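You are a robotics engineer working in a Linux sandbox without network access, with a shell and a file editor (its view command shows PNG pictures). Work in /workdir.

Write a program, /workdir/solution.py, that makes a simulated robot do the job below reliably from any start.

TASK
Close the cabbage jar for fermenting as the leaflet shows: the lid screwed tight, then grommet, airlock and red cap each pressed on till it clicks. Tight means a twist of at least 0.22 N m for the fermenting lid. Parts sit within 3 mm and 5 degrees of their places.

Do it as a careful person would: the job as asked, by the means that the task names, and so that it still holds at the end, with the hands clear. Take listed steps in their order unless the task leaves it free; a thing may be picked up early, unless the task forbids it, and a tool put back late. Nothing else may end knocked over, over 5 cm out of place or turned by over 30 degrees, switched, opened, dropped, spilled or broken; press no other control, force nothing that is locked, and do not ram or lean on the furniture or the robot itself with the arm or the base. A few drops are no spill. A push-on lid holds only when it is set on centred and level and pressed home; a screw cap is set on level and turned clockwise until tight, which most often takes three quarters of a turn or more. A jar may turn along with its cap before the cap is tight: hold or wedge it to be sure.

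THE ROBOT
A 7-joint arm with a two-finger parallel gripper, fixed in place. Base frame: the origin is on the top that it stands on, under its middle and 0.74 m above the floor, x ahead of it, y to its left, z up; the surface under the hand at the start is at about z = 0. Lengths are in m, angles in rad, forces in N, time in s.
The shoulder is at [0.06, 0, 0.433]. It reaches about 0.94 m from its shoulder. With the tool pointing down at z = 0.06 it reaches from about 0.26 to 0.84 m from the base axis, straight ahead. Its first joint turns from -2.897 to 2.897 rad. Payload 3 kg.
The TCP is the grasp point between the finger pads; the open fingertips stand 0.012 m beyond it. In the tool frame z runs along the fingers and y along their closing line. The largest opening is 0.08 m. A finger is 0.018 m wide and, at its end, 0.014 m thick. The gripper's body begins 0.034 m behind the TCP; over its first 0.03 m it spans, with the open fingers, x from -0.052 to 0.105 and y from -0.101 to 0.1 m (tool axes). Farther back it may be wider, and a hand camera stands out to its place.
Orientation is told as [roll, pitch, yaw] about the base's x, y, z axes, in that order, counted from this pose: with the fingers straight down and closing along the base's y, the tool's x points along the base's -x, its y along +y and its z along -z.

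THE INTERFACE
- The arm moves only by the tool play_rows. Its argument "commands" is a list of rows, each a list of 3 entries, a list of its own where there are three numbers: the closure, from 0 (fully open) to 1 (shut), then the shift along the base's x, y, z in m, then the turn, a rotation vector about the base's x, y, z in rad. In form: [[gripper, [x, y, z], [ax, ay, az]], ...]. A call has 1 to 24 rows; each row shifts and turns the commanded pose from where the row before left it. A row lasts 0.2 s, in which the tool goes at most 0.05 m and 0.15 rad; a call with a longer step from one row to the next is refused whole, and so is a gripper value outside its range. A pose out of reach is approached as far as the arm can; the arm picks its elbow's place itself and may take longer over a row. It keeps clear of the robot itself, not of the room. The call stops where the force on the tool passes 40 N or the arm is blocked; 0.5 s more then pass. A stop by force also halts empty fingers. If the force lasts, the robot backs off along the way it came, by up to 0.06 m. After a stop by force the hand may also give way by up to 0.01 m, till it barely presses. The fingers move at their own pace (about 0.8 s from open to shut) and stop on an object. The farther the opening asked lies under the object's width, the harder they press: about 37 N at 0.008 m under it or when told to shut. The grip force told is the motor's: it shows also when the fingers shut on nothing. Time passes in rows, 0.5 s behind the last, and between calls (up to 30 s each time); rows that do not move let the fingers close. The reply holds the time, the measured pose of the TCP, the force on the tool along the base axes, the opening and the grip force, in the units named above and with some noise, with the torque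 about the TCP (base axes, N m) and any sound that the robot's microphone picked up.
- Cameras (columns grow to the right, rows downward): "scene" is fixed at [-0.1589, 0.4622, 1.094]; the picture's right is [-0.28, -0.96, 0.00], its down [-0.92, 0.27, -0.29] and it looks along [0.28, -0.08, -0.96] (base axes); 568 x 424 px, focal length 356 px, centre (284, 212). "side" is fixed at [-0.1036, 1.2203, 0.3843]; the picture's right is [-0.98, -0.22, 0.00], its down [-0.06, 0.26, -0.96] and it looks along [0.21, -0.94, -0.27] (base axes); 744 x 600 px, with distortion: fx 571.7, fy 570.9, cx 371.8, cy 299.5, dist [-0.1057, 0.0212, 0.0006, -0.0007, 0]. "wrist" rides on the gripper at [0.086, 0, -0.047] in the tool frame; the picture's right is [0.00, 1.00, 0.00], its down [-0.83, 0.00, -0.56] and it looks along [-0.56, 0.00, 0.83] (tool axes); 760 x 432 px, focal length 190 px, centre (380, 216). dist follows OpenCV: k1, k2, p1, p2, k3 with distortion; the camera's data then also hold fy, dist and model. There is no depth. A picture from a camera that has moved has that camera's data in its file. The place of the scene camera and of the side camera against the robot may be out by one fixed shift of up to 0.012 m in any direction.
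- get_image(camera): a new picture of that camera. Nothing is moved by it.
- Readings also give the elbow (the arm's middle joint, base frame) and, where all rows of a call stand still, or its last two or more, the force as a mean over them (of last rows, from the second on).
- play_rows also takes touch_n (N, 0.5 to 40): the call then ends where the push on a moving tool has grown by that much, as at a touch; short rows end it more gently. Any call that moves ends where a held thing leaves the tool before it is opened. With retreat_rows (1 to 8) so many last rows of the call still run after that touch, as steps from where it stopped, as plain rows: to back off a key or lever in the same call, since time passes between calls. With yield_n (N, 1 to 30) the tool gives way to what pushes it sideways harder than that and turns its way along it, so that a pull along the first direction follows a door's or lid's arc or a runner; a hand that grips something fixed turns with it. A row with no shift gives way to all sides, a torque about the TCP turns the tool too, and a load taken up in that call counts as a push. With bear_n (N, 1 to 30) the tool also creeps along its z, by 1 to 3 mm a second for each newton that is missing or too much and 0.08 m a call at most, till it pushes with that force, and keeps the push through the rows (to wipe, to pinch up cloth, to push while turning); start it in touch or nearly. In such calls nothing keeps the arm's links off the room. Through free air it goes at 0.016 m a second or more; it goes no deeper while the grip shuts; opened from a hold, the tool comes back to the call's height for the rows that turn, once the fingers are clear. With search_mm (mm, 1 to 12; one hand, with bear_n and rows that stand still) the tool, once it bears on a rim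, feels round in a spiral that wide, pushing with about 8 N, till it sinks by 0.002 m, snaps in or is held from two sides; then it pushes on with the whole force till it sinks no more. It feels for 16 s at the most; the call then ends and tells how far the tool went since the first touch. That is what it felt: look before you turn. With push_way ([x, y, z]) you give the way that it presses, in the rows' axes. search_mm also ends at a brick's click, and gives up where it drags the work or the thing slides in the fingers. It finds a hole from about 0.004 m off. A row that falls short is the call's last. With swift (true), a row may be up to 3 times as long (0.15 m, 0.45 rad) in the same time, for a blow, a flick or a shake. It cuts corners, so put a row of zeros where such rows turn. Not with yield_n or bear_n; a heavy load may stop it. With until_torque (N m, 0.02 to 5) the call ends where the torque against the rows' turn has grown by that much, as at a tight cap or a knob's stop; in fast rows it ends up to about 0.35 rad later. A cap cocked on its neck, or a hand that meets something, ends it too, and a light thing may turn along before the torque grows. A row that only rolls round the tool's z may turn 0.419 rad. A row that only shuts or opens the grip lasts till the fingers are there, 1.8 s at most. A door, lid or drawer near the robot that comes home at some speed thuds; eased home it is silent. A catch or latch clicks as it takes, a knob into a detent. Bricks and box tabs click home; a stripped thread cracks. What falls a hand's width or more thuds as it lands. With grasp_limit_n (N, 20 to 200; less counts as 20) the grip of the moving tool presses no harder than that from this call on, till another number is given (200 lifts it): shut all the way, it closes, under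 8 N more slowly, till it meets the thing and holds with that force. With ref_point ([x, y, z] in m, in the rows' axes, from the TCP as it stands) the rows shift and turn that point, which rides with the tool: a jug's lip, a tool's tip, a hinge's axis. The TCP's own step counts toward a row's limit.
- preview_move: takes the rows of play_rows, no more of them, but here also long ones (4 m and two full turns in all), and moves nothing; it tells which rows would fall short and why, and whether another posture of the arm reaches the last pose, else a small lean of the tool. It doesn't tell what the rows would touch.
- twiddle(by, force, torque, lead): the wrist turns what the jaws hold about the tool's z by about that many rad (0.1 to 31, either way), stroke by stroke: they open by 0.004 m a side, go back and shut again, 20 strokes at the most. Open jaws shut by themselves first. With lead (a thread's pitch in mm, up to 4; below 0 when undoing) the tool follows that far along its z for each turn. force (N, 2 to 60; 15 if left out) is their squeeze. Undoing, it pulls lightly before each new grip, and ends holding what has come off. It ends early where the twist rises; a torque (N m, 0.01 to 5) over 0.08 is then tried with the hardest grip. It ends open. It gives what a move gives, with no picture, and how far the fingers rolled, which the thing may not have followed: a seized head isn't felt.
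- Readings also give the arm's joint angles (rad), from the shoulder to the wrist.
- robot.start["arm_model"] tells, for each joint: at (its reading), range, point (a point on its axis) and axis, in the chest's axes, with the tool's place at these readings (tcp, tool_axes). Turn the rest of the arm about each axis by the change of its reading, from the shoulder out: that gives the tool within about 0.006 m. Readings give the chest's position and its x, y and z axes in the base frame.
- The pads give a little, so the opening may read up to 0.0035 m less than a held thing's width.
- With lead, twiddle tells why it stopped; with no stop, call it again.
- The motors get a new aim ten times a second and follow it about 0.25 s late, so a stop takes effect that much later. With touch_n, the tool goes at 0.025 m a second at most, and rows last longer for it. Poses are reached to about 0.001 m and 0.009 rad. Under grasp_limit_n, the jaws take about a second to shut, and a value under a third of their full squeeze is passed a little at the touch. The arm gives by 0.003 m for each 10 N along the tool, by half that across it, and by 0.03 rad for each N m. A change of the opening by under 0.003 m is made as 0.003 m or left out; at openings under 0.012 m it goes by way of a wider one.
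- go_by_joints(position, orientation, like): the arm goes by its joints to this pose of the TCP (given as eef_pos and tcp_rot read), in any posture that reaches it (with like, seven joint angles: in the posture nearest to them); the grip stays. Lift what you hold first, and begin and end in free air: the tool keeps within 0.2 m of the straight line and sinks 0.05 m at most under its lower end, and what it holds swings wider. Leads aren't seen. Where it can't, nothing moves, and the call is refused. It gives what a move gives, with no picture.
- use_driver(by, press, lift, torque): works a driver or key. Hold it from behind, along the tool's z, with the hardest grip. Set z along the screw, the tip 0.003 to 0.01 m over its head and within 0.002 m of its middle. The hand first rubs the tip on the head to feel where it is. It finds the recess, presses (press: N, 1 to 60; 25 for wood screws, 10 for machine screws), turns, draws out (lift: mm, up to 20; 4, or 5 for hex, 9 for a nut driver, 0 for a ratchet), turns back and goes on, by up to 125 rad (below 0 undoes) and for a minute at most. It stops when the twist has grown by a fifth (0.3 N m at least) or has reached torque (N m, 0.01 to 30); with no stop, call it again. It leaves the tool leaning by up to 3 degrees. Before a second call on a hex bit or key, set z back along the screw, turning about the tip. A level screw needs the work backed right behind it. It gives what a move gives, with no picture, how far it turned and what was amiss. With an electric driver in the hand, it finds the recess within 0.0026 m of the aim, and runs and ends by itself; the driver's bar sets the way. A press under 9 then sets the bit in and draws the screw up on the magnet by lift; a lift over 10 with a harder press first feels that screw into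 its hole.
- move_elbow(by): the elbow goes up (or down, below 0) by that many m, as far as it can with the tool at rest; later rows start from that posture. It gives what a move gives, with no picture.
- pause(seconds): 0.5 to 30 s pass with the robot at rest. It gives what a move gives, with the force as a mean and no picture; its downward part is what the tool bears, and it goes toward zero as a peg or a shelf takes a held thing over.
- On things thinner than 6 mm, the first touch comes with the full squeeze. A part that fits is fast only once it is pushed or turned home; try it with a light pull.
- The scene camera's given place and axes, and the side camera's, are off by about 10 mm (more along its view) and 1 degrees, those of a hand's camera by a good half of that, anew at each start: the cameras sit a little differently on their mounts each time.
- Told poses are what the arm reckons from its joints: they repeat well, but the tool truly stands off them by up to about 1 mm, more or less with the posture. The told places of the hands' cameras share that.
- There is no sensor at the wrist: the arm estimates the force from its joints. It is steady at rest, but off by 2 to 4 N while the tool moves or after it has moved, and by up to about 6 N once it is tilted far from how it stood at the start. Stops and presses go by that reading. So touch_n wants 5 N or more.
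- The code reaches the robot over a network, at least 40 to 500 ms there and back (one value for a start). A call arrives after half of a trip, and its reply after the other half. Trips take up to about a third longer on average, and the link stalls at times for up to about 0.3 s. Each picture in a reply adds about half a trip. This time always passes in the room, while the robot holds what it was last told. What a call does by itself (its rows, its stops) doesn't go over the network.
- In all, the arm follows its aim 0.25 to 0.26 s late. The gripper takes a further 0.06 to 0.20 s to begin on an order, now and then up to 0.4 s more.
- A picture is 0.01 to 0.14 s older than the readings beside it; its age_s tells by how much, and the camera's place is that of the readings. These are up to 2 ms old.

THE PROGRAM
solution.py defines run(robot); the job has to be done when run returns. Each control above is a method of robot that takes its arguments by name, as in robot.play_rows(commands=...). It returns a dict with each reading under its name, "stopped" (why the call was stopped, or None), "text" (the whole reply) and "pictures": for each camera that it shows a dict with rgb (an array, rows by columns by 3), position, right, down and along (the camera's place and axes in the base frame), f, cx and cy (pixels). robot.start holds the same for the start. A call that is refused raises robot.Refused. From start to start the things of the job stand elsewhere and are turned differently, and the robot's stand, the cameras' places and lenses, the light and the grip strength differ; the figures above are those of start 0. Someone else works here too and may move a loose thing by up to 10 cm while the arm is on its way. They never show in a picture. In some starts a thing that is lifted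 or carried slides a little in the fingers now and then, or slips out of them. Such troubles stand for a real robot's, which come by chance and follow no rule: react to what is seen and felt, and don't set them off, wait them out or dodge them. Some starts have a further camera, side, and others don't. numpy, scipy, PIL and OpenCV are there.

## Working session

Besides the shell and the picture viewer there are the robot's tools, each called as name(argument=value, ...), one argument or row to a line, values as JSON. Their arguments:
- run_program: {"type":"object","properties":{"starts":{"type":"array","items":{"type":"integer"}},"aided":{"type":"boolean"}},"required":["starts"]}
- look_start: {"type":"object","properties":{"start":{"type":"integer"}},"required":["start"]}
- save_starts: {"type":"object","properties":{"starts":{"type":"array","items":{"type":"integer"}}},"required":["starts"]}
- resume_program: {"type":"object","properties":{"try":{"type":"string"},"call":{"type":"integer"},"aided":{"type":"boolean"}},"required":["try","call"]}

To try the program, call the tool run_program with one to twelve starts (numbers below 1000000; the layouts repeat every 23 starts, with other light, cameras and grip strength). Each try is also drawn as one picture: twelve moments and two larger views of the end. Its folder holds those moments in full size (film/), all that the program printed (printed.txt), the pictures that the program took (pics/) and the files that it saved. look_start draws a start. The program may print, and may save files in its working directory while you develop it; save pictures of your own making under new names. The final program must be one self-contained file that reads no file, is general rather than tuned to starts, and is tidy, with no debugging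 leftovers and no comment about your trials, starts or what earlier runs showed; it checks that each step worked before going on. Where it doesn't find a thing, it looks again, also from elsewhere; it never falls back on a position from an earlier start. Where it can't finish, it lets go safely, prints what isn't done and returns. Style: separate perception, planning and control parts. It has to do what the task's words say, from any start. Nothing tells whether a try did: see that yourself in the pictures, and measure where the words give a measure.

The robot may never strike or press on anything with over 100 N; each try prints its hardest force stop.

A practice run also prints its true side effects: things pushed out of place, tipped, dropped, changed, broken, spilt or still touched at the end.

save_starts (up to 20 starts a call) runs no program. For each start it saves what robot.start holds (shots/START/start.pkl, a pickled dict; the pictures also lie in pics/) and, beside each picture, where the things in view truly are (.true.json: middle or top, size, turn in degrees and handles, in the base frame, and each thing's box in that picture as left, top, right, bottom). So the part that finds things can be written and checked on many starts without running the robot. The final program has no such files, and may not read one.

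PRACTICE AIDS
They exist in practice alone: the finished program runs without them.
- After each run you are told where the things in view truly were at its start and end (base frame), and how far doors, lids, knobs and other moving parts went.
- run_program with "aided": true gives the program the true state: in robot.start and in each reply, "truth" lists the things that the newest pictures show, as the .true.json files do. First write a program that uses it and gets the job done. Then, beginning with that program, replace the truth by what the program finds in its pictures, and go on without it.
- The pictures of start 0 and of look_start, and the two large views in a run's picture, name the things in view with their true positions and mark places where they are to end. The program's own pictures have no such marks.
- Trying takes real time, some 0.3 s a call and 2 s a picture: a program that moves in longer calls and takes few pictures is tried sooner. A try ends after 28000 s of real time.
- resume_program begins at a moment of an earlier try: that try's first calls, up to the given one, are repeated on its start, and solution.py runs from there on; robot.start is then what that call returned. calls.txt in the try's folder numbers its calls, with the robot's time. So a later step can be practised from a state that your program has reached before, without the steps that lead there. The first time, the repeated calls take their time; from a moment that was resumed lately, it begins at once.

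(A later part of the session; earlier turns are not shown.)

```bash
cd /workdir; cat src/b1_view.py src/b2_find.py src/b3_fit.py; cat dev/log.py dev/truth.py
```

```text
# =============================================================================
# Perception
# =============================================================================

class Camera:
    """The hand camera: its lens, its told place on the tool and a measured correction of that."""

    def __init__(self, picture, tool):
        focal = picture["f"]
        self.lens = np.array([[focal, 0, picture["cx"] - 0.5], [0, focal, picture["cy"] - 0.5], [0, 0, 1]])
        self.told_mount = inverse(tool) @ self.told_pose(picture)
        self.correction = np.eye(4)

    @staticmethod
    def told_pose(picture):
        axes = np.array([picture["right"], picture["down"], picture["along"]]).T
        return pose(picture["position"], Rotation.from_matrix(axes).as_matrix())

    @property
    def mount(self):
        return self.told_mount @ self.correction

    def pixels(self, points):
        """Pixels of points that are given in the camera's own axes."""
        return points[..., :2] / np.maximum(points[..., 2:], 0.005) * self.lens[0, 0] + self.lens[:2, 2]


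class Grid:
    """Cells on a level plane; columns run along x and rows along y."""

    def __init__(self, middle, half_width, step):
        count = 2 * int(half_width / step) + 1
        self.step, self.size = step, (count, count)
        self.corner = np.asarray(middle, float)[:2] - step * (count // 2)
        self.x, self.y = np.meshgrid(*(self.corner[:, None] + step * np.arange(count)))

    def points(self, height):
        return np.dstack([self.x, self.y, np.full_like(self.x, height)])


class View:
    """One picture of the hand camera."""

    def __init__(self, camera, picture, opening):
        self.camera = camera
        self.opening = opening
        self.tool = camera.told_pose(picture) @ inverse(camera.told_mount)
        self.rgb = cv2.GaussianBlur(picture["rgb"].astype(np.float32), (0, 0), 0.6)
        self.shape = self.rgb.shape[:2]

    @property
    def pose(self):
        return self.tool @ self.camera.mount

    @property
    def eye(self):
        return self.pose[:3, 3]

    def project(self, points):
        return self.camera.pixels(transform(inverse(self.pose), points))

    def unhidden(self, hulls=(), margin=2):
        """1 where the picture shows neither the gripper nor one of the given convex bodies."""
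        boxes = [((-0.02, -0.3, -0.08), (0.023, 0.3, -0.0335))]
        for side in (-1, 1):
            for half, inner, outer, low, high in FINGER_BOXES:
                faces = side * (self.opening / 2 + np.array([inner, outer]))
                boxes.append(((-half, faces[0], low), (half, faces[1], high)))
        mask = np.ones(self.shape, np.uint8)
        for corners in [transform(self.tool, box_corners(box)) for box in boxes] + list(hulls):
            cv2.fillConvexPoly(mask, cv2.convexHull(self._outline(corners)), 0)
        return cv2.erode(mask, np.ones((2 * margin + 1,) * 2), borderValue=0).astype(np.float32)

    def _outline(self, corners):
        """Pixels that span the part of a convex body that lies before the camera."""
        local = transform(inverse(self.pose), corners)
        before, behind = local[local[:, 2] > 0.01], local[local[:, 2] <= 0.01]
        share = (before[:, None, 2:] - 0.01) / (before[:, None, 2:] - behind[:, 2:])
        cuts = (before[:, None] + share * (behind - before[:, None])).reshape(-1, 3)
        pixels = self.camera.pixels(np.vstack([before, cuts]))
        return pixels.round().astype(np.int32) if len(pixels) else np.full((1, 2), -9, np.int32)

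    @cached_property
    def beside_gripper(self):
        return self.unhidden()

    @cached_property
    def tints(self):
        """Brightness, redness and blueness of each pixel, as logarithms against the wood around it."""
        colours = np.log(self.rgb + 12) @ np.array([[1 / 3, 1, 0], [1 / 3, -1, -1], [1 / 3, 0, 1]], np.float32)
        small = colours[::6, ::6]
        wood = self.beside_gripper[::6, ::6] * (small[..., 1] > small[..., 2] + 0.15)
        usual = np.median(small[wood > 0] if wood.any() else small.reshape(-1, 3), axis=0)
        weight = wood * np.exp(-(((small - usual) / (0.45, 0.12, 0.16)) ** 2).sum(-1)).astype(np.float32)
        sums = cv2.GaussianBlur(np.dstack([(small - usual) * weight[..., None], weight]), (0, 0), 7)
        return colours - cv2.resize(usual + sums[..., :3] / (sums[..., 3:] + 0.02), self.shape[::-1])

    def likeness(self, tints):
        """How much of each pixel, from 0 to 1, could be a thing with one of these tints."""
        scale = np.array([0.25, 0.07, 0.05], np.float32)
        seen, likeness = self.tints / scale, np.zeros(self.shape, np.float32)
        for wanted in np.array(tints, np.float32) / scale:
            strength = np.linalg.norm(wanted)
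            share = np.clip(seen @ wanted / strength ** 2, 0, 1.5)
            astray = np.linalg.norm(seen - share[..., None] * wanted, axis=-1) / (1 + 0.25 * share * strength)
            likeness = np.maximum(likeness, np.minimum(share / 0.8, 1) * np.exp(-astray ** 2 / 2))
        return likeness

    def from_above(self, image, grid, height):
        """The image as it falls on a level plane, sampled on a grid."""
        plane = np.array([[grid.step, 0, grid.corner[0]], [0, grid.step, grid.corner[1]], [0, 0, height], [0, 0, 1]])
        homography = self.camera.lens @ (inverse(self.pose) @ plane)[:3]
        return cv2.warpPerspective(image, homography, grid.size, flags=cv2.INTER_LINEAR | cv2.WARP_INVERSE_MAP)

    def steepness(self, grid, height):
        """A weight for each cell: high right under the camera, zero behind it."""
        rays = grid.points(height) - self.eye
        return (rays @ self.pose[:3, 2] > 0.02) * (rays[..., 2] ** 2 / (rays ** 2).sum(-1)) ** 2


# How a thing looks: its tints against the wood, and the heights of its own at which they show best.
LOOKS = {
    "leaflet": ([(0.50, -0.18, 0.17)], (-0.02, 0.02, 0.09, 0.17, 0.245, 0.285)),
    "jar": ([(0.47, -0.21, -0.05)], (0.090,)),
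    "lid": ([(-0.05, -0.56, 0.00)], (0.020,)),
    "follower": ([(0.63, -0.19, 0.21)], (0.004,)),
    "cap": ([(-0.12, 0.73, 0.17)], (0.010,)),
    "bell": ([(0.10, -0.56, 0.46)], (0.015, 0.032)),
    "gasket": ([(0.02, 0.28, -0.15)], (0.003,)),
    "rest": ([(0.34, -0.04, -0.04)], (0.003, 0.014)),
    "block": ([(0.34, -0.03, -0.06)], (0.022,)),
    "weight": ([(-0.14, 0.03, 0.09), (-0.36, 0.14, -0.02)], (0.012,)),
    "airlock": ([(0.55, -0.23, 0.23)], (0.030, 0.060)),
    "grommet": ([(-0.90, -0.17, 0.20)], (0.015,)),
}
STANDS_ON = {("rest", "gasket"), ("gasket", "rest"), ("airlock", "block")}


def hull_of(thing):
    if thing.name in TUBES:
        points = [circle(outer, z, 16) for _, outer, bottom, top in TUBES[thing.name] for z in (bottom, top)]
    elif thing.name == "leaflet":
        points = [leaflet_face(), box_corners(BOXES["leaflet"][0]) * (1, 1, 0)]
    else:
        points = [box_corners(box) for box in BOXES[thing.name]]
    return transform(thing.pose, np.vstack(points))


def lying(name, direction):
    """The pose of a round part that lies on the table with its middle over the origin."""
    axes = rotation(UP * direction) @ rotation([0, np.pi / 2, 0])
    return pose(UP * radius_of(name) - axes[:, 2] * length_of(name) / 2, axes)


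def evidence(views, name, grid, heights, hulls):
    """For each height, how much the views agree that the thing's tint fills each cell."""
    totals, weights = np.zeros((2, len(heights)) + grid.x.shape, np.float32)
    for view in views:
        unhidden = view.unhidden(hulls)
        image = np.dstack([view.likeness(LOOKS[name][0]) * unhidden, unhidden])
        for total, weight, height in zip(totals, weights, heights):
            seen = view.from_above(image, grid, height) * view.steepness(grid, height)[..., None]
            total += seen[..., 0]
            weight += seen[..., 1]
    return totals / (weights + 0.03)


def top_shown(views, thing):
    """How much the views agree that a thing's tint is where the middle of its top should be."""
    grid = Grid(thing.foot, radius_of(thing.name) / 2, 0.002)
    return float(evidence(views, thing.name, grid, [thing.foot[2] + length_of(thing.name)], []).mean())


def cross_sections(thing, points, step):
    """Which points lie in a thing and which just around it; the leaflet counts as its flat face."""
    if thing.name == "leaflet":
        local, (foot, _, corner, ridge) = transform(inverse(thing.pose), points), leaflet_face()
        on_plane = np.abs((local - foot) @ unit(np.cross([1, 0, 0], ridge - foot))) < step
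        beyond = np.max([np.abs(local[..., 0]) - corner[0], -local[..., 2], local[..., 2] - corner[2]], axis=0)
        return on_plane & (beyond < 0), on_plane & (beyond > 0) & (beyond < 0.04)
    distance = thing_distance(points, thing)
    return distance < step / 4, (distance > 0.004) & (distance < 0.004 + max(0.010, 3 * step))


def locate(views, name, stances, grid, others, count=1):
    """The best places for a thing in one of the given stances, each with a score up to 1.

    A place scores where the thing's tint fills its cross section and ends around it.
    """
    upright = stances[0][2, 2] > 0.5
    heights = stances[0][2, 3] + np.array(LOOKS[name][1] if upright else [0.0])
    hulls = [hull_of(other) for other in others] + [box_corners(box) for box in STAND_BOXES]
    layers = evidence(views, name, grid, heights, hulls)
    extent = max(np.hypot(*hull_of(Thing(name, stance))[:, :2].T).max() for stance in stances)
    window = Grid((0, 0), extent + 0.004 + max(0.010, 4 * grid.step), grid.step)
    best, best_stance = np.zeros(grid.x.shape), np.zeros(grid.x.shape, int)
    for number, stance in enumerate(stances):
        inside, around = cross_sections(Thing(name, stance), np.array([window.points(h) for h in heights]), grid.step)
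        kernels = inside / inside.sum() - around / around.sum()
        scores = sum(cv2.filter2D(layer, -1, kernel) for layer, kernel in zip(layers, kernels))
        if name == "leaflet":
            scores *= grid.points(0) @ stance[:3, 1] > 0.3
        best_stance[scores > best] = number
        best = np.maximum(best, scores)
    best *= (np.hypot(grid.x, grid.y) < FARTHEST) & (stand_distance(grid.points(0.05)) > 0.01)
    places = []
    for _ in range(count):
        cell = np.unravel_index(np.argmax(best), best.shape)
        places.append((Thing(name, shifted(stances[best_stance[cell]], grid.points(0)[cell])), float(best[cell])))
        best *= np.hypot(grid.x - grid.x[cell], grid.y - grid.y[cell]) > extent
    return places
NO_FREEDOM = np.zeros((0, 6))
SLIDING = np.diag([0.01, 0.01, 0, 0, 0, 0])[:2]
SLIDING_AND_TURNING = np.diag([0.01, 0.01, 0, 0, 0, 0.15])[[0, 1, 5]]
LEANING = np.diag([0.01, 0.01, 0.002, 0.08, 0.08, 0.08])
TUMBLING = np.diag([0.01, 0.01, 0.01, 0.3, 0.3, 0.3])
MOUNT_FREEDOM = np.diag([0.006] * 3 + [0.012] * 3)


def sample(image, pixels):
    return cv2.remap(image, pixels.astype(np.float32), None, cv2.INTER_CUBIC if image.ndim == 3 else cv2.INTER_NEAREST)


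def edges_of(name, eye, spacing):
    """Points on a thing's edges and outline as seen from an eye, with their directions, in its own axes."""
    points, directions, segments = [], [], []
    for inner, outer, bottom, top in TUBES.get(name, ()):
        for radius in filter(None, (inner, outer)):
            for height in (bottom, top):
                points.append(circle(radius, height, int(np.clip(2 * np.pi * radius / spacing, 10, 60))))
                directions.append(unit(np.cross(UP, points[-1])))
        for side in (-1, 1):
            angle = np.arctan2(eye[1], eye[0]) + side * np.arccos(min(outer / np.hypot(*eye[:2]), 1))
            segments.append([outer * heading(angle) + UP * height for height in (bottom, top)])
    if name == "leaflet":
        segments = list(zip(leaflet_face(), np.roll(leaflet_face(), 1, axis=0)))
    for box in BOXES.get(name, ()) if name != "leaflet" else ():
        corners = box_corners(box)
        segments += [(a, b) for i, a in enumerate(corners) for b in corners[:i] if np.count_nonzero(a - b) == 1]
    for a, b in segments:
        count = int(min(np.linalg.norm(b - a) / spacing, 16))
        points.append(a + np.outer((np.arange(count) + 0.5) / max(count, 1), b - a))
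        directions.append(np.tile(unit(b - a), (count, 1)))
    return np.vstack(points), np.vstack(directions)


def in_sight(points, eye, things):
    """Which points no thing hides from the eye."""
    rays = points[:, None] + unit(eye - points)[:, None] * np.geomspace(0.0015, 0.3, 26)[:, None]
    rays = np.where(np.linalg.norm(rays - points[:, None], axis=-1, keepdims=True)
                    < np.linalg.norm(eye - points, axis=-1)[:, None, None], rays, eye)
    distances = [stand_distance(rays)] + [thing_distance(rays, replace(thing, doubt=0)) for thing in things]
    return np.min(distances, axis=(0, 2)) > -0.0002


@dataclass
class Match:
    """Edge points of a thing, in its own axes, and the lines on which one picture shows them."""
    view: View
    points: np.ndarray
    normals: np.ndarray
    offsets: np.ndarray
    weights: np.ndarray
    tolerances: np.ndarray

    def misses(self, thing_pose):
        return (self.view.project(transform(thing_pose, self.points)) * self.normals).sum(1) - self.offsets


def match_edges(view, thing, others, reach):
    """Looks across each visible edge of a thing for the nearest strong change of colour."""
    pixel_size = np.linalg.norm(view.eye - thing.middle) / view.camera.lens[0, 0]
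    eye = np.linalg.solve(thing.squash, transform(inverse(thing.pose), view.eye))
    points, directions = edges_of(thing.name, eye, 2.5 * pixel_size)
    unsquashed = transform(thing.pose, points)
    points, directions = points @ thing.squash, directions @ thing.squash
    placed = transform(thing.pose, points)
    pixels = view.project(placed)
    along = unit(view.project(transform(thing.pose, points + 1e-4 * directions)) - pixels)
    depths = (placed - view.eye) @ view.pose[:3, 2]
    keep = (sample(view.beside_gripper, pixels[None])[0] > 0) & (depths > 0.02)
    keep[keep] = in_sight(unsquashed[keep], view.eye, [thing, *others])
    if keep.sum() < 8:
        return None
    points, pixels, along = points[keep], pixels[keep], along[keep]
    normals = along[:, ::-1] * (1, -1)
    spread = float(np.clip(reach / pixel_size, 0.9, 9))
    steps = 0.5 * np.arange(-int(5 * spread) - 3, int(5 * spread) + 4)
    line = pixels[:, None] + steps[:, None] * normals[:, None]
    colours = np.mean([sample(view.rgb, line + aside * along[:, None]) for aside in (-1, 0, 1)], axis=0)
    change = np.gradient(colours, axis=1) / (colours.mean((1, 2), keepdims=True) + 30)
    change = np.linalg.norm(change - 0.5 * change.mean(2, keepdims=True), axis=2)
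    before, middle, after = change[:, :-2], change[:, 1:-1], change[:, 2:]
    appeal = (middle >= np.maximum(before, after)) * middle * np.exp(-(steps[1:-1] / spread) ** 2 / 2)
    best = np.arange(len(points)), appeal.argmax(1)
    found = steps[1:-1][best[1]] + 0.25 * (before - after)[best] / np.minimum((before - 2 * middle + after)[best], -1e-6)
    weights = (appeal[best] > 0) * middle[best] ** 2 / (middle[best] ** 2 + 0.03 ** 2)
    offsets = (pixels * normals).sum(1) + np.where(weights > 0, found, 0)
    tolerances = np.maximum(0.0005 * view.camera.lens[0, 0] / depths[keep], 1)
    return Match(view, points, normals, offsets, weights, tolerances)


def nudged(thing, nudge):
    """A thing shifted and turned about its middle; a nudge is a shift and a rotation vector."""
    motion = pose(thing.middle + nudge[:3], rotation(nudge[3:])) @ pose(-thing.middle)
    return replace(thing, pose=motion @ thing.pose)


def fit(views, things, freedom, others=(), reach=0.005, jointly=False, camera_freedom=NO_FREEDOM):
    """Moves things, and the camera on its mount, until their edges lie on those in the pictures.

    A freedom has one row for each way of moving: a nudge of the size that may be expected.
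    Returns the things and, for each, the share of its edges that the pictures confirm (NaN if it is hidden).
    """
    camera, first_correction = views[0].camera, views[0].camera.correction
    split = len(freedom) * (1 if jointly else len(things))

    def apply(amounts):
        nudge = amounts[split:] @ camera_freedom
        camera.correction = first_correction @ pose(nudge[:3], rotation(nudge[3:]))
        rows = np.resize(amounts[:split], (len(things), len(freedom)))
        return [nudged(thing, row @ freedom) for thing, row in zip(things, rows)]

    def misses(amounts):
        return np.concatenate([match.misses(moved[i].pose) for moved in [apply(amounts)] for i, match in matches])

    amounts = np.zeros(split + len(camera_freedom))
    for spread in np.geomspace(reach, 0.0004, 7):
        moved = apply(amounts)
        matches = [(i, match_edges(view, thing, [*others, *moved[:i], *moved[i + 1:]], spread))
                   for i, thing in enumerate(moved) for view in views]
        matches = [(i, match) for i, match in matches if match]
        if not matches:
            return list(things), np.full(len(things), np.nan)
        trust = np.concatenate([match.weights * min(1, 25 / len(match.weights)) for _, match in matches])
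        slopes = np.array([misses(amounts + step) for step in 0.01 * np.eye(len(amounts))])
        miss = misses(amounts)
        slopes, step = (slopes - miss) / 0.01, 0 * amounts
        for _ in range(6):
            left = miss + step @ slopes
            scale = max(0.4, np.median(np.abs(left)))
            weighted = slopes * trust / (scale ** 2 + left ** 2 / 2) / (1 + (left / scale / 3) ** 2)
            step = -np.linalg.solve(weighted @ slopes.T + np.eye(len(amounts)), weighted @ miss + amounts)
        amounts = amounts + step
    moved = apply(amounts)
    confirmed, counts = np.zeros((2, len(things)))
    for i, match in matches:
        confirmed[i] += match.weights @ (np.abs(match.misses(moved[i].pose)) < match.tolerances)
        counts[i] += len(match.weights)
    return moved, confirmed / np.where(counts > 0, counts + 1, np.nan)


# ---- development logging ----
import pickle as _pickle
_T={}; _n=[0,0]; _rec=[]
def _log(*a): print(*a,flush=True)
def _pic(self):
    self.hold(2); o=self._listen(self.robot.get_image(camera='wrist')); _n[0]+=1; _T.clear()
    for t in o.get('truth',[]): _T[NAMES.get(t['name'])]=t
    if o.get('heard'): _log('   HEARD in picture',o['heard'])
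    return o['pictures']['wrist']
Arm.picture=_pic
_no=Arm._note
def _note(self,r):
    _n[1]+=1
    if r.get('heard'): _log('   HEARD',r['heard'],'t',r['clock'],r['eef_pos'],r['contact_force'])
    if r['stopped']: _log('   stop t',r['clock'],r['eef_pos'],r['contact_force'],r['stopped'][:70])
    return _no(self,r)
Arm._note=_note
_sw=Arm.swing
def _swing(self,j,t):
    ok=_sw(self,j,t)
    if not ok: _log('   REFUSED',np.round(self.joints,2),np.round(j,2))
    elif np.abs(self.joints-j).max()>0.6: _log('   posture off',np.round(self.joints-j,2))
    return ok
Arm.swing=_swing
def _err(t):
    u=_T.get(t.name)
    return 'tilt %.0f'%np.degrees(tilt_of(t.pose)) if not u else 'err %s tilt %.0f/%d'%(np.round((t.middle-u['centre'])*1000,1),np.degrees(tilt_of(t.pose)),u['tilt'])
def _trace(cls,name):
    g=getattr(cls,name)
    def w(self,*a):
        _log(name,*[x for x in a if isinstance(x,str)],'t',self.arm.reply['clock'],np.round(self.arm.tool[:3,3],4))
        return g(self,*a)
    setattr(cls,name,w)
for _k in ('take','set_down','let_go','set_on_jar','inspect','screw_lid','press_home','reseat','find_again','withdraw','recover','find_jar_again'): _trace(Job,_k)
_su=Workplace.survey
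def _survey(self):
    _su(self); _log('survey',_n[0],'pics',np.round(self.camera.correction[:3,3]*1000,1),np.round(np.degrees(rotation_vector(self.camera.correction[:3,:3])),2),sorted(set(LOOKS)-set(self.things)))
    _n.append(1)
    _pickle.dump((self.camera.correction,{k:t.pose for k,t in self.things.items()}),open('state.pkl','wb'))
Workplace.survey=_survey
_fi=find
def find(views,name,*a,**k):
    on=len(_n)>2
    if on: _n.append(1)
    t=_fi(views,name,*a,**k)
    if on: _n.pop()
    if on or t is None: _log('  find',name,t and (np.round(t.middle,3),_err(t)))
    return t
_ff=find_fallen
def find_fallen(views,name,*a):
    _n.append(1); t=_ff(views,name,*a); _n.pop()
    _log('  pic',_n[0],'fallen',name,t and (np.round(t.middle,3),_err(t)))
    return t
_ts=top_shown
def top_shown(v,t):
    c=_ts(v,t); _log('  pic',_n[0],'top_shown %.2f'%c); return c
_ho=Arm.hold
def _hold(self,rows=1,**o):
    r=_ho(self,rows,**o)
    if o: _log('   bear',o,self.reply['eef_pos'],self.reply['contact_force'])
    return r
Arm.hold=_hold
_lo=Workplace.look
def _look(self):
    v=_lo(self); v.n=_n[0]; return v
Workplace.look=_look
_fit=fit
def fit(views,things,freedom,others=(),reach=0.005,jointly=False,camera_freedom=NO_FREEDOM):
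    out=_fit(views,things,freedom,others,reach,jointly,camera_freedom)
    if len(_n)==3:
        c=views[0].camera
        _rec.append(dict(views=[(v.n,v.opening) for v in views],things=[(t.name,t.pose) for t in things],others=[(t.name,t.pose) for t in others],freedom=freedom,reach=reach,jointly=jointly,truth=dict(_T),out=[t.pose for t in out[0]],conf=out[1]))
        _pickle.dump((c.lens,c.told_mount,c.correction,_rec),open('fits.pkl','wb'))
        if jointly: _log('  pic',_n[0],'stack','+'.join(t.name for t in things),'conf',out[1].round(2),'moved',np.round((out[0][0].middle-things[0].middle)*1000,1),_err(out[0][0]))
    return out
_bf=best_fit
def best_fit(views,starts,freedom,others,reach,**k):
    t,c=_bf(views,starts,freedom,others,reach,**k)
    if len(_n)==3: _log('  pic',_n[0],'fit',t.name,len(starts),'conf %.2f'%c,'moved',np.round((t.middle-starts[0].middle)*1000,1),_err(t),'w %.4f'%views[0].opening)
    return t,c
_pr=Arm.press
def _press(self,most):
    pl=Arm.play; rows=[]; z=self.tool[2,3]; out=unit(self.tool[:3,3]*(1,1,0)); side=np.cross(UP,out)
    def play(s,steps,**o):
        r=pl(s,steps,**o); F=s.force; rows.append('%.1f(%+.0f,%+.0f,%.0f)'%((z-s.tool[2,3])*1000,F@out,F@side,F[2])); return r
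    Arm.play=play
    try: _pr(self,most)
    finally: Arm.play=pl; _log('   press',' '.join(rows),'catches',self.catches)
Arm.press=_press
_run=run
def run(robot):
    try: _run(robot)
    finally: print('pics',_n[0],'calls',_n[1]); print(' '*1900+'.')
NAMES={'cabbage jar':'jar','cabbage follower':'follower','stoneware weight':'weight','jar gasket':'gasket','airlock bell':'bell','fermenting lid':'lid','lid grommet':'grommet','airlock body':'airlock','airlock cap':'cap','sauerkraut leaflet':'leaflet','airlock block':'block','gasket rest':'rest'}
def true_things(L):
    out={}
    for t in L:
        if t['name'] not in NAMES: continue
        n=NAMES[t['name']]; y=np.radians(t['yaw']); c=np.array(t['centre'])
        R=rotation(UP*y)
        if t['tilt']>60 and n=='airlock': R=R@rotation([0,np.pi/2,0])
        out[n]=Thing(n,pose(c-R[:,2]*t['size'][2]/2,R)); out[n].tilt=t['tilt']
    if 'gasket' in out and 'rest' not in out and out['gasket'].foot[2]<0.02: out['rest']=Thing('rest',shifted(out['gasket'].pose,[0,0,-0.016]))
    if 'leaflet' in out: out['wall']=Thing('wall',out['leaflet'].pose)
    return out
```

```bash
cd /workdir; ls runs | tail -8; for s in 1; do echo == $s; grep -v "^ *$" runs/054_start$s/printed.txt | cut -c1-190 | awk '/take grommet/{f=1} f' | head -90; done
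```

```text
052_start14
052_start3
052_start7
053_start12
054_start1
054_start13
054_start18
054_start3
== 1
take grommet t 669.4 [0.381  0.2536 0.2008]
  pic 61 fit grommet 1 conf 0.70 moved [-0.2 -0.4  0. ] err [ 1.4  1.  -0.1] tilt 0/0 w 0.0451
grommet: it is not in the hand
recover grommet t 701.3 [ 0.3025 -0.1588  0.0229]
find_again grommet t 705.6 [ 0.3022 -0.1581  0.0729]
  pic 65 fallen grommet (array([ 0.237, -0.107,  0.009]), 'err [ 1.4  0.7 -0.1] tilt 0/0')
  pic 68 fallen grommet (array([ 0.238, -0.108,  0.009]), 'err [ 1.5  0.5 -0.1] tilt 0/0')
take grommet t 745.1 [ 0.3281 -0.1479  0.0714]
  pic 69 fit grommet 1 conf 0.67 moved [-0.5  0.2  0. ] err [ 1.1  0.7 -0.1] tilt 0/0 w 0.0445
  pic 70 fit grommet 1 conf 0.55 moved [0.3 0.6 0. ] err [ 0.4  1.3 -0.1] tilt 0/0 w 0.0189
   HEARD thud t 779.8 [0.5284, -0.0623, 0.1422] [-2.1, -0.6, 0.7]
grommet: FORCED DROP
recover grommet t 781.5 [ 0.5284 -0.0624  0.1423]
find_again grommet t 785.3 [ 0.5284 -0.0624  0.1919]
  pic 73 fallen grommet (array([ 0.532, -0.095,  0.009]), 'err [ 1.2  1.2 -0.1] tilt 180/180')
  pic 76 fallen grommet (array([ 0.532, -0.095,  0.01 ]), 'err [1.1 0.9 1.4] tilt 178/180')
take grommet t 823.7 [ 0.5325 -0.0949  0.0714]
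  pic 77 fit grommet 1 conf 0.66 moved [-0.4  0.2 -0.2] err [0.7 1.1 1.2] tilt 180/180 w 0.0372
  pic 78 fit grommet 1 conf 0.43 moved [1.1 0.  0. ] err [-0.4  0.2  1.3] tilt 180/180 w 0.0120
  pic 78 fit grommet 8 conf 0.43 moved [1.1 0.  0. ] err [-0.4  0.2  1.3] tilt 180/180 w 0.0120
set_down t 857.8 [ 0.5301 -0.0925  0.0955]
grommet: the arm finds no way there
recover grommet t 857.8 [ 0.5301 -0.0925  0.0955]
set_on_jar grommet t 861.1 [ 0.5305 -0.0919  0.1444]
grommet: the arm finds no way there
recover grommet t 861.1 [ 0.5305 -0.0919  0.1444]
set_down t 864.0 [ 0.5304 -0.0922  0.1936]
grommet: the arm finds no way there
recover grommet t 864.0 [ 0.5304 -0.0922  0.1936]
set_down t 867.0 [ 0.5306 -0.0919  0.244 ]
grommet: the arm finds no way there
recover grommet t 867.0 [ 0.5306 -0.0919  0.244 ]
set_down t 870.1 [ 0.5298 -0.0919  0.294 ]
grommet: the arm finds no way there
recover grommet t 870.1 [ 0.5298 -0.0919  0.294 ]
set_down t 873.2 [ 0.5305 -0.0916  0.3441]
grommet: the arm finds no way there
Stopped: the grommet did not get to its place. Not done: grommet, airlock, bell, cap.
withdraw t 873.2 [ 0.5305 -0.0916  0.3441]
set_down t 876.3 [ 0.5307 -0.0921  0.3941]
   stop t 906.0 [0.5302, -0.092, 0.0231] [0.4, 0.7, 0.2] stopped in row 6: the force on the tool changed by as much as was aske
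let_go t 906.0 [ 0.5302 -0.092   0.0231]
pics 78 calls 430
                                                                                                                                                                                              
```

```bash
cd /workdir; cat dev/lib.py; cat dev/sub.py; ls runs/054_start1; ls shots | head -30
```

```text
import pickle,time,json,glob,sys
for f in sorted(glob.glob('/workdir/src/*.py')): exec(compile(open(f).read(),f,'exec'))
exec(open('/workdir/dev/truth.py').read())
def load(s): return pickle.load(open(f'/workdir/shots/{s}/start.pkl','rb'))
def truths(s):
    T={}
    for k in (s%23,s):
      for f in glob.glob(f'/workdir/shots/{k}/pics/*.true.json'):
        for t in json.load(open(f))['things']: T[t['name']]=t
    return true_things(T.values())

def survey(s):
    d=pickle.load(open(glob.glob(f'/workdir/runs/02[23]_start{s%23+23}/survey.pkl')[0],'rb'))
    S=d['start']; tool=pose(S['eef_pos'],Rotation.from_euler('xyz',S['tcp_rot']).as_matrix()@TOOL_DOWN)
    cam=Camera(S['pictures']['wrist'],tool); V=[]
    for v in d['views']:
        p=dict(v['pic']); p['rgb']=cv2.imdecode(p['rgb'],1); V.append(View(cam,p,0.08))
    return cam,V,true_things(d['truth'].values()),S
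def overlay(view,things,half=None,scale=4,centre=None):
    c=view.project(centre if centre is not None else things[0].middle); half=half or 40
    M=np.array([[scale,0,-scale*(c[0]-half)],[0,scale,-scale*(c[1]-half)]])
    im=np.clip(cv2.warpAffine(view.rgb,M,(2*half*scale,)*2,flags=cv2.INTER_CUBIC),0,255).astype(np.uint8)[:,:,::-1].copy()
    for t in things:
        m=match_edges(view,t,[o for o in things if o is not t],0.0004)
        if m is None: continue
        for p,r,w in zip(view.project(transform(t.pose,m.points)),m.misses(t.pose),m.weights):
            cv2.circle(im,tuple((M@[*p,1]*8).round().astype(int)),9,(0,255,255) if abs(r)<1 and w>.3 else (255,0,255),-1,cv2.LINE_AA,3)
    return im
def tile(ims,cols,out='/workdir/dev/v.png'):
    H=max(i.shape[0] for i in ims); W=max(i.shape[1] for i in ims)
    ims=[cv2.copyMakeBorder(i,0,H-i.shape[0],0,W-i.shape[1],cv2.BORDER_CONSTANT) for i in ims]
    while len(ims)%cols: ims.append(np.zeros_like(ims[0]))
    cv2.imwrite(out,np.vstack([np.hstack(ims[i:i+cols]) for i in range(0,len(ims),cols)]))
def closeups(s):
    d=pickle.load(open(f'/workdir/runs/024_start{s}/survey.pkl','rb'))
    S=d['start']; tool=pose(S['eef_pos'],Rotation.from_euler('xyz',S['tcp_rot']).as_matrix()@TOOL_DOWN)
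    cam=Camera(S['pictures']['wrist'],tool); V={}
    for v in d['views']:
        p=dict(v['pic']); p['rgb']=cv2.imdecode(p['rgb'],1); V.setdefault(v['tag'],[]).append(View(cam,p,0.08))
    W=true_things(d['truth'].values()); N=['lid','follower','cap','bell']
    fit(V['far'],[W[n] for n in N],SLIDING,[W['jar']],0.012,camera_freedom=MOUNT_FREEDOM)
    fit(V['far']+V['lid']+V['follower']+V['cap'],[W[n] for n in N],SLIDING,[W['jar']],0.003,camera_freedom=MOUNT_FREEDOM)
    return cam,V,W

def replay(run):
    """camera, fit records, and a function n,opening -> View"""
    from PIL import Image
    lens,tm,corr,rec=pickle.load(open(f'/workdir/runs/{run}/fits.pkl','rb'))
    cam=Camera.__new__(Camera); cam.lens,cam.told_mount,cam.correction=lens,tm,corr
    files=sorted(glob.glob(f'/workdir/runs/{run}/pics/*_wrist.png'),key=lambda f:int(f.split('/')[-1].split('_')[0]))
    def view(n,opening):
        p=json.load(open(files[n][:-3]+'json')); p['rgb']=np.array(Image.open(files[n]).convert('RGB')); v=View(cam,p,opening); v.n=n; return v
    return cam,rec,view
def th(l): return [Thing(n,p) for n,p in l]
def sub(path, old, new, count=1):
    s=open(path).read()
    assert s.count(old)>=1, (path, old)
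    open(path,'w').write(s.replace(old,new,count))
def between(path, a, b, new):
    s=open(path).read(); i=s.index(a); j=s.index(b,i) if b else len(s)
    open(path,'w').write(s[:i]+new+s[j:])
G,W,V,F,T3,S,K,P,T,CV,A,J=['/workdir/src/'+n+'.py' for n in 'a_geometry a_world b1_view b2_find b3_fit b4_scene c_kin c_plan c_tasks c_views d_arm e_job'.split()]
L='/workdir/dev/log.py'
calls.txt
film
film.png
fits.pkl
pics
printed.txt
solution.py
state.pkl
0
1
10
11
12
13
14
15
16
17
18
19
2
20
21
22
3
4
5
6
7
8
9
```

```bash
cd /workdir; for s in 3; do echo == $s; grep -v "^ *$" runs/054_start$s/printed.txt | cut -c1-190 | awk '/take grommet/{f=1} f' | head -110; done
```

```text
== 3
take grommet t 610.6 [0.6807 0.1182 0.2005]
  pic 61 fit grommet 1 conf 0.80 moved [0.1 0.1 0. ] err [-0.2 -0.5 -0.1] tilt 0/0 w 0.0453
   stop t 631.5 [0.4455, 0.3185, 0.0208] [-0.9, -1.1, 0.9] stopped in row 1: the held thing left the tool; the commanded pose is 
  pic 62 fit grommet 1 conf 0.62 moved [-0.5 -0.1  0. ] err [-0.6 -0.6 -0.1] tilt 0/3 w 0.0164
   HEARD thud t 641.6 [0.4222, 0.3226, 0.1412] [-1.0, -1.4, -0.3]
grommet: FORCED DROP
recover grommet t 643.3 [0.4222 0.3226 0.1412]
find_again grommet t 647.2 [0.4221 0.3228 0.1908]
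  pic 65 fallen grommet (array([0.363, 0.228, 0.009]), 'err [-0.6  0.1 -0.1] tilt 0/0')
  pic 68 fallen grommet (array([0.363, 0.228, 0.009]), 'err [-0.8 -0.  -0.1] tilt 0/0')
take grommet t 692.6 [0.3634 0.228  0.0712]
  pic 69 fit grommet 1 conf 0.77 moved [-0.3  0.   0. ] err [-1.1  0.  -0.1] tilt 0/0 w 0.0450
  pic 70 fit grommet 1 conf 0.77 moved [-0.1  0.4  0. ] err [-1.2 -0.6 -0.1] tilt 0/0 w 0.0190
set_on_jar grommet t 720.0 [0.363  0.2279 0.092 ]
  pic 71 fit grommet 1 conf 0.72 moved [-0.2 -0.1  0.3] err [-0.4 -1.1  0.2] tilt 0/0 w 0.0190
  pic 71 stack lid conf [0.61] moved [-0.8 -0.   0. ] err [-0.8 -0.1 -0.4] tilt 0/0
  pic 72 fit grommet 1 conf 0.71 moved [-0.  -0.4  0.4] err [-0.7 -1.8  0.7] tilt 0/0 w 0.0227
  pic 72 stack lid conf [0.59] moved [-0.2 -0.1  0. ] err [-1.  -0.3 -0.4] tilt 0/0
   stop t 737.4 [0.6809, 0.1173, 0.1837] [-0.7, -2.6, 1.7] stopped in row 8: the force on the tool changed by as much as was aske
let_go t 737.4 [0.6809 0.1173 0.1837]
inspect grommet t 740.7 [0.6801 0.1184 0.2137]
  pic 74 fit grommet 1 conf 0.74 moved [ 0.1 -0.1 -0.1] err [-0.9 -0.4 -0.2] tilt 1/0 w 0.0796
press_home grommet t 754.3 [0.6797 0.1177 0.2407]
   stop t 764.6 [0.6803, 0.1178, 0.1935] [-0.9, -0.5, 2.0] stopped in row 9: the force on the tool changed by as much as was aske
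   HEARD snap t 784.8 [0.6799, 0.1176, 0.1922] [-0.6, -1.0, 22.2]
   press 0.0(-1,-0,2) 0.1(-1,+0,4) 0.1(-2,-0,6) 0.1(-1,+0,6) 0.1(-0,-1,7) 0.2(+0,+0,9) 0.2(-2,-1,11) 0.2(-2,+0,13) 0.2(-2,+0,14) 0.2(-3,+0,16) 0.3(-1,-0,17) 0.3(-2,-1,19) 0.3(-1,+1,19) 0.3(-
take airlock t 789.2 [0.68   0.1172 0.2231]
  pic 75 fit airlock 2 conf 0.80 moved [0.6 0.5 0. ] err [ 0.3 -0.7 -0.2] tilt 90/90 w 0.0717
  pic 76 fit airlock 1 conf 0.79 moved [ 0.2 -0.7  0. ] err [-0.5 -0.4 -0.2] tilt 90/90 w 0.0595
set_down t 812.6 [0.2095 0.1146 0.1045]
  pic 77 fit airlock 1 conf 0.65 moved [-1.6  0.7  0.2] err [-1.2  0.6  0. ] tilt 90/90 w 0.0595
let_go t 826.9 [0.4274 0.3249 0.0376]
find_again airlock t 831.6 [0.4275 0.3249 0.1072]
  pic 80 fallen airlock (array([0.419, 0.319, 0.018]), 'err [-0.6  0.2 -0.2] tilt 90/90')
  pic 83 fallen airlock (array([0.419, 0.319, 0.018]), 'err [-0.5  0.3 -0.2] tilt 90/90')
take airlock t 863.6 [0.4196 0.319  0.0855]
  pic 84 fit airlock 2 conf 0.70 moved [-0.8 -0.9  0. ] err [-1.3 -0.6 -0.2] tilt 90/90 w 0.0555
  pic 85 fit airlock 1 conf 0.64 moved [-0.6 -0.8  0. ] err [-1.9 -1.4 -0.2] tilt 90/90 w 0.0344
set_on_jar airlock t 891.5 [0.439  0.3355 0.0894]
  pic 86 fit airlock 1 conf 0.75 moved [-0.7 -1.1  0.2] err [-0.5 -0.9 -2.2] tilt 0/0 w 0.0344
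  pic 86 stack lid+grommet conf [nan nan] moved [0. 0. 0.] err [-1.  -0.3 -0.4] tilt 0/0
  pic 87 fit airlock 1 conf 0.75 moved [-0.2 -0.2 -0.1] err [-0.9 -1.  -1.6] tilt 0/0 w 0.0344
  pic 87 stack lid+grommet conf [nan nan] moved [0. 0. 0.] err [-1.  -0.3 -0.4] tilt 0/0
   stop t 912.4 [0.6809, 0.12, 0.2277] [-0.5, -4.5, 2.5] stopped in row 9: the force on the tool changed by as much as was aske
let_go t 912.4 [0.6809 0.12   0.2277]
inspect airlock t 915.8 [0.6815 0.1202 0.2661]
  pic 89 fit airlock 1 conf 0.81 moved [ 0.2 -0.1  0.5] err [ 0.2 -0.4  0.5] tilt 0/0 w 0.0800
press_home airlock t 929.9 [0.6803 0.1177 0.3012]
   stop t 938.3 [0.6798, 0.1172, 0.2535] [0.0, -1.8, 1.7] stopped in row 9: the force on the tool changed by as much as was aske
   HEARD snap t 956.0 [0.6799, 0.1177, 0.2522] [-1.6, -3.2, 18.1]
   press -0.1(-0,-2,2) 0.1(-0,-2,3) 0.1(+0,-2,5) 0.1(-0,-2,5) 0.2(-1,-2,7) 0.2(+0,-1,8) 0.3(-1,-2,10) 0.3(-1,-2,10) 0.3(-1,-1,12) 0.3(-1,-1,14) 0.4(-1,-2,15) 0.4(-1,-2,15) 0.5(-1,-2,17) 1.3(
take bell t 960.5 [0.6795 0.1174 0.2832]
  pic 90 fit bell 1 conf 0.87 moved [-0.1 -0.2  0. ] err [-0.2 -0.4 -0.5] tilt 0/0 w 0.0407
  pic 91 fit bell 1 conf 0.65 moved [-0.3  0.9  0. ] err [-0.6 -0.5 -0.5] tilt 0/1 w 0.0202
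   HEARD thud t 996.3 [0.4269, 0.3036, 0.1496] [-0.6, -2.3, 1.1]
bell: FORCED DROP
recover bell t 997.9 [0.4269 0.3036 0.1496]
find_again bell t 1001.6 [0.4266 0.3034 0.1997]
  pic 94 fallen bell (array([0.37 , 0.315, 0.01 ]), 'err [-0.2 -0.3  0.3] tilt 90/89')
  pic 97 fallen bell (array([0.369, 0.315, 0.011]), 'err [-0.6 -0.3  1.3] tilt 93/89')
take bell t 1040.1 [0.3696 0.3146 0.0708]
  pic 98 fit bell 1 conf 0.85 moved [ 0.  -0.4 -0.6] err [-0.6 -0.7  0.7] tilt 92/89 w 0.0410
  pic 99 fit bell 1 conf 0.77 moved [-1.1 -0.1  0.3] err [-0.7 -0.8 -0. ] tilt 91/89 w 0.0190
set_on_jar bell t 1066.5 [0.3817 0.3127 0.0872]
  pic 100 fit bell 1 conf 0.91 moved [ 0.1 -0.6  1.3] err [-0.5  0.3  1.6] tilt 0/180 w 0.0190
  pic 100 stack airlock conf [0.81] moved [-0.2 -0.5  0. ] err [-1.2 -0.7  0. ] tilt 0/0
  pic 101 fit bell 1 conf 0.92 moved [0.2 0.2 0.1] err [-0.7  0.5  1.4] tilt 0/180 w 0.0190
  pic 101 stack airlock conf [0.82] moved [0.3 0.2 0. ] err [-0.9 -0.5  0. ] tilt 0/0
   stop t 1086.6 [0.6815, 0.1228, 0.2545] [0.1, -3.0, 2.8] stopped in row 7: the force on the tool changed by as much as was aske
   stop t 1095.7 [0.6825, 0.1232, 0.2545] [0.2, -4.2, 2.2] stopped in row 6: the force on the tool changed by as much as was aske
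   stop t 1102.5 [0.6823, 0.1243, 0.2543] [-0.3, -3.8, 1.4] stopped in row 8: the force on the tool changed by as much as was aske
   stop t 1111.6 [0.6812, 0.1243, 0.2543] [1.1, -2.1, 2.0] stopped in row 6: the force on the tool changed by as much as was aske
   stop t 1120.8 [0.6796, 0.1236, 0.2543] [0.6, -3.6, 1.7] stopped in row 7: the force on the tool changed by as much as was aske
   stop t 1127.5 [0.681, 0.1223, 0.2542] [0.9, -4.6, 2.0] stopped in row 7: the force on the tool changed by as much as was aske
   stop t 1134.1 [0.6819, 0.1223, 0.2542] [-0.2, -3.6, 2.5] stopped in row 7: the force on the tool changed by as much as was aske
bell: it caught on an edge
recover bell t 1135.2 [0.6817 0.1217 0.2594]
find_jar_again bell t 1137.8 [0.6816 0.1216 0.3093]
  pic 103 stack airlock conf [0.71] moved [0.4 0.5 0. ] err [-0.6  0.   0. ] tilt 0/0
set_on_jar bell t 1152.8 [0.68   0.1175 0.2854]
  pic 104 fit bell 1 conf 0.92 moved [0.3 0.4 0.1] err [-0.3  0.3  1.6] tilt 0/180 w 0.0190
  pic 104 stack airlock conf [0.81] moved [-0.5 -0.7  0. ] err [-1.1 -0.7  0. ] tilt 0/0
  pic 105 fit bell 1 conf 0.92 moved [-0.  -0.4 -0.4] err [0.3 0.2 1.1] tilt 0/180 w 0.0190
  pic 105 stack airlock conf [0.82] moved [0.4 0.2 0. ] err [-0.7 -0.5  0. ] tilt 0/0
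   stop t 1170.6 [0.6811, 0.123, 0.2546] [0.3, -3.3, 1.7] stopped in row 7: the force on the tool changed by as much as was aske
   stop t 1179.9 [0.6832, 0.1225, 0.2548] [-0.1, -3.6, 2.1] stopped in row 7: the force on the tool changed by as much as was aske
   stop t 1187.4 [0.6825, 0.1243, 0.2548] [-1.1, -3.2, 2.7] stopped in row 7: the force on the tool changed by as much as was aske
   stop t 1196.9 [0.681, 0.1244, 0.2544] [0.0, -4.2, 1.3] stopped in row 8: the force on the tool changed by as much as was aske
   stop t 1206.0 [0.6805, 0.1231, 0.2546] [0.6, -3.5, 3.0] stopped in row 6: the force on the tool changed by as much as was aske
   stop t 1215.3 [0.6809, 0.1212, 0.2549] [-1.2, -4.1, 1.8] stopped in row 7: the force on the tool changed by as much as was aske
   stop t 1222.7 [0.6823, 0.122, 0.2546] [-0.6, -4.2, 3.2] stopped in row 6: the force on the tool changed by as much as was aske
bell: it caught on an edge
recover bell t 1223.8 [0.6819 0.1217 0.2589]
set_down t 1226.5 [0.682  0.1221 0.3092]
  pic 106 fit bell 1 conf 0.79 moved [-0.9 -0.6  0.7] err [-0.1  0.2  1.2] tilt 90/90 w 0.0190
   stop t 1245.8 [0.4295, 0.3081, 0.0157] [-0.2, -1.3, 2.0] stopped in row 10: the force on the tool changed by as much as was ask
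let_go t 1245.8 [0.4295 0.3081 0.0157]
find_again bell t 1250.8 [0.4293 0.3079 0.0858]
  pic 109 fallen bell (array([0.42 , 0.3  , 0.012]), 'err [0.6 0.6 1.9] tilt 81/89')
  pic 112 fallen bell (array([0.418, 0.299, 0.01 ]), 'err [-0.9 -0.3  0.3] tilt 90/89')
take bell t 1293.4 [0.4198 0.2998 0.0722]
  pic 113 fit bell 1 conf 0.85 moved [0.6 0.4 0. ] err [-0.3  0.   0.3] tilt 90/89 w 0.0408
  pic 114 fit bell 1 conf 0.75 moved [-0.2 -1.1  0. ] err [-0.5 -1.   0.3] tilt 90/90 w 0.0190
set_on_jar bell t 1323.8 [0.422  0.3018 0.087 ]
  pic 115 fit bell 1 conf 0.68 moved [-1.2  1.2 -3.2] err [-1.2  1.3 -4.5] tilt 0/179 w 0.0190
  pic 115 stack airlock conf [0.72] moved [0.3 0.8 0. ] err [-0.4  0.2  0. ] tilt 0/0
  pic 116 fit bell 1 conf 0.68 moved [-0.1 -0.  -0.1] err [-1.5  1.9 -4.1] tilt 0/179 w 0.0190
  pic 116 stack airlock conf [0.76] moved [-0.2  0.   0. ] err [-0.6  0.3  0. ] tilt 0/0
   stop t 1350.1 [0.6841, 0.1126, 0.2488] [1.6, 0.0, 3.1] stopped in row 9: the force on the tool changed by as much as was aske
   stop t 1359.8 [0.6863, 0.1119, 0.2488] [0.6, 0.6, 3.1] stopped in row 11: the force on the tool changed by as much as was ask
```

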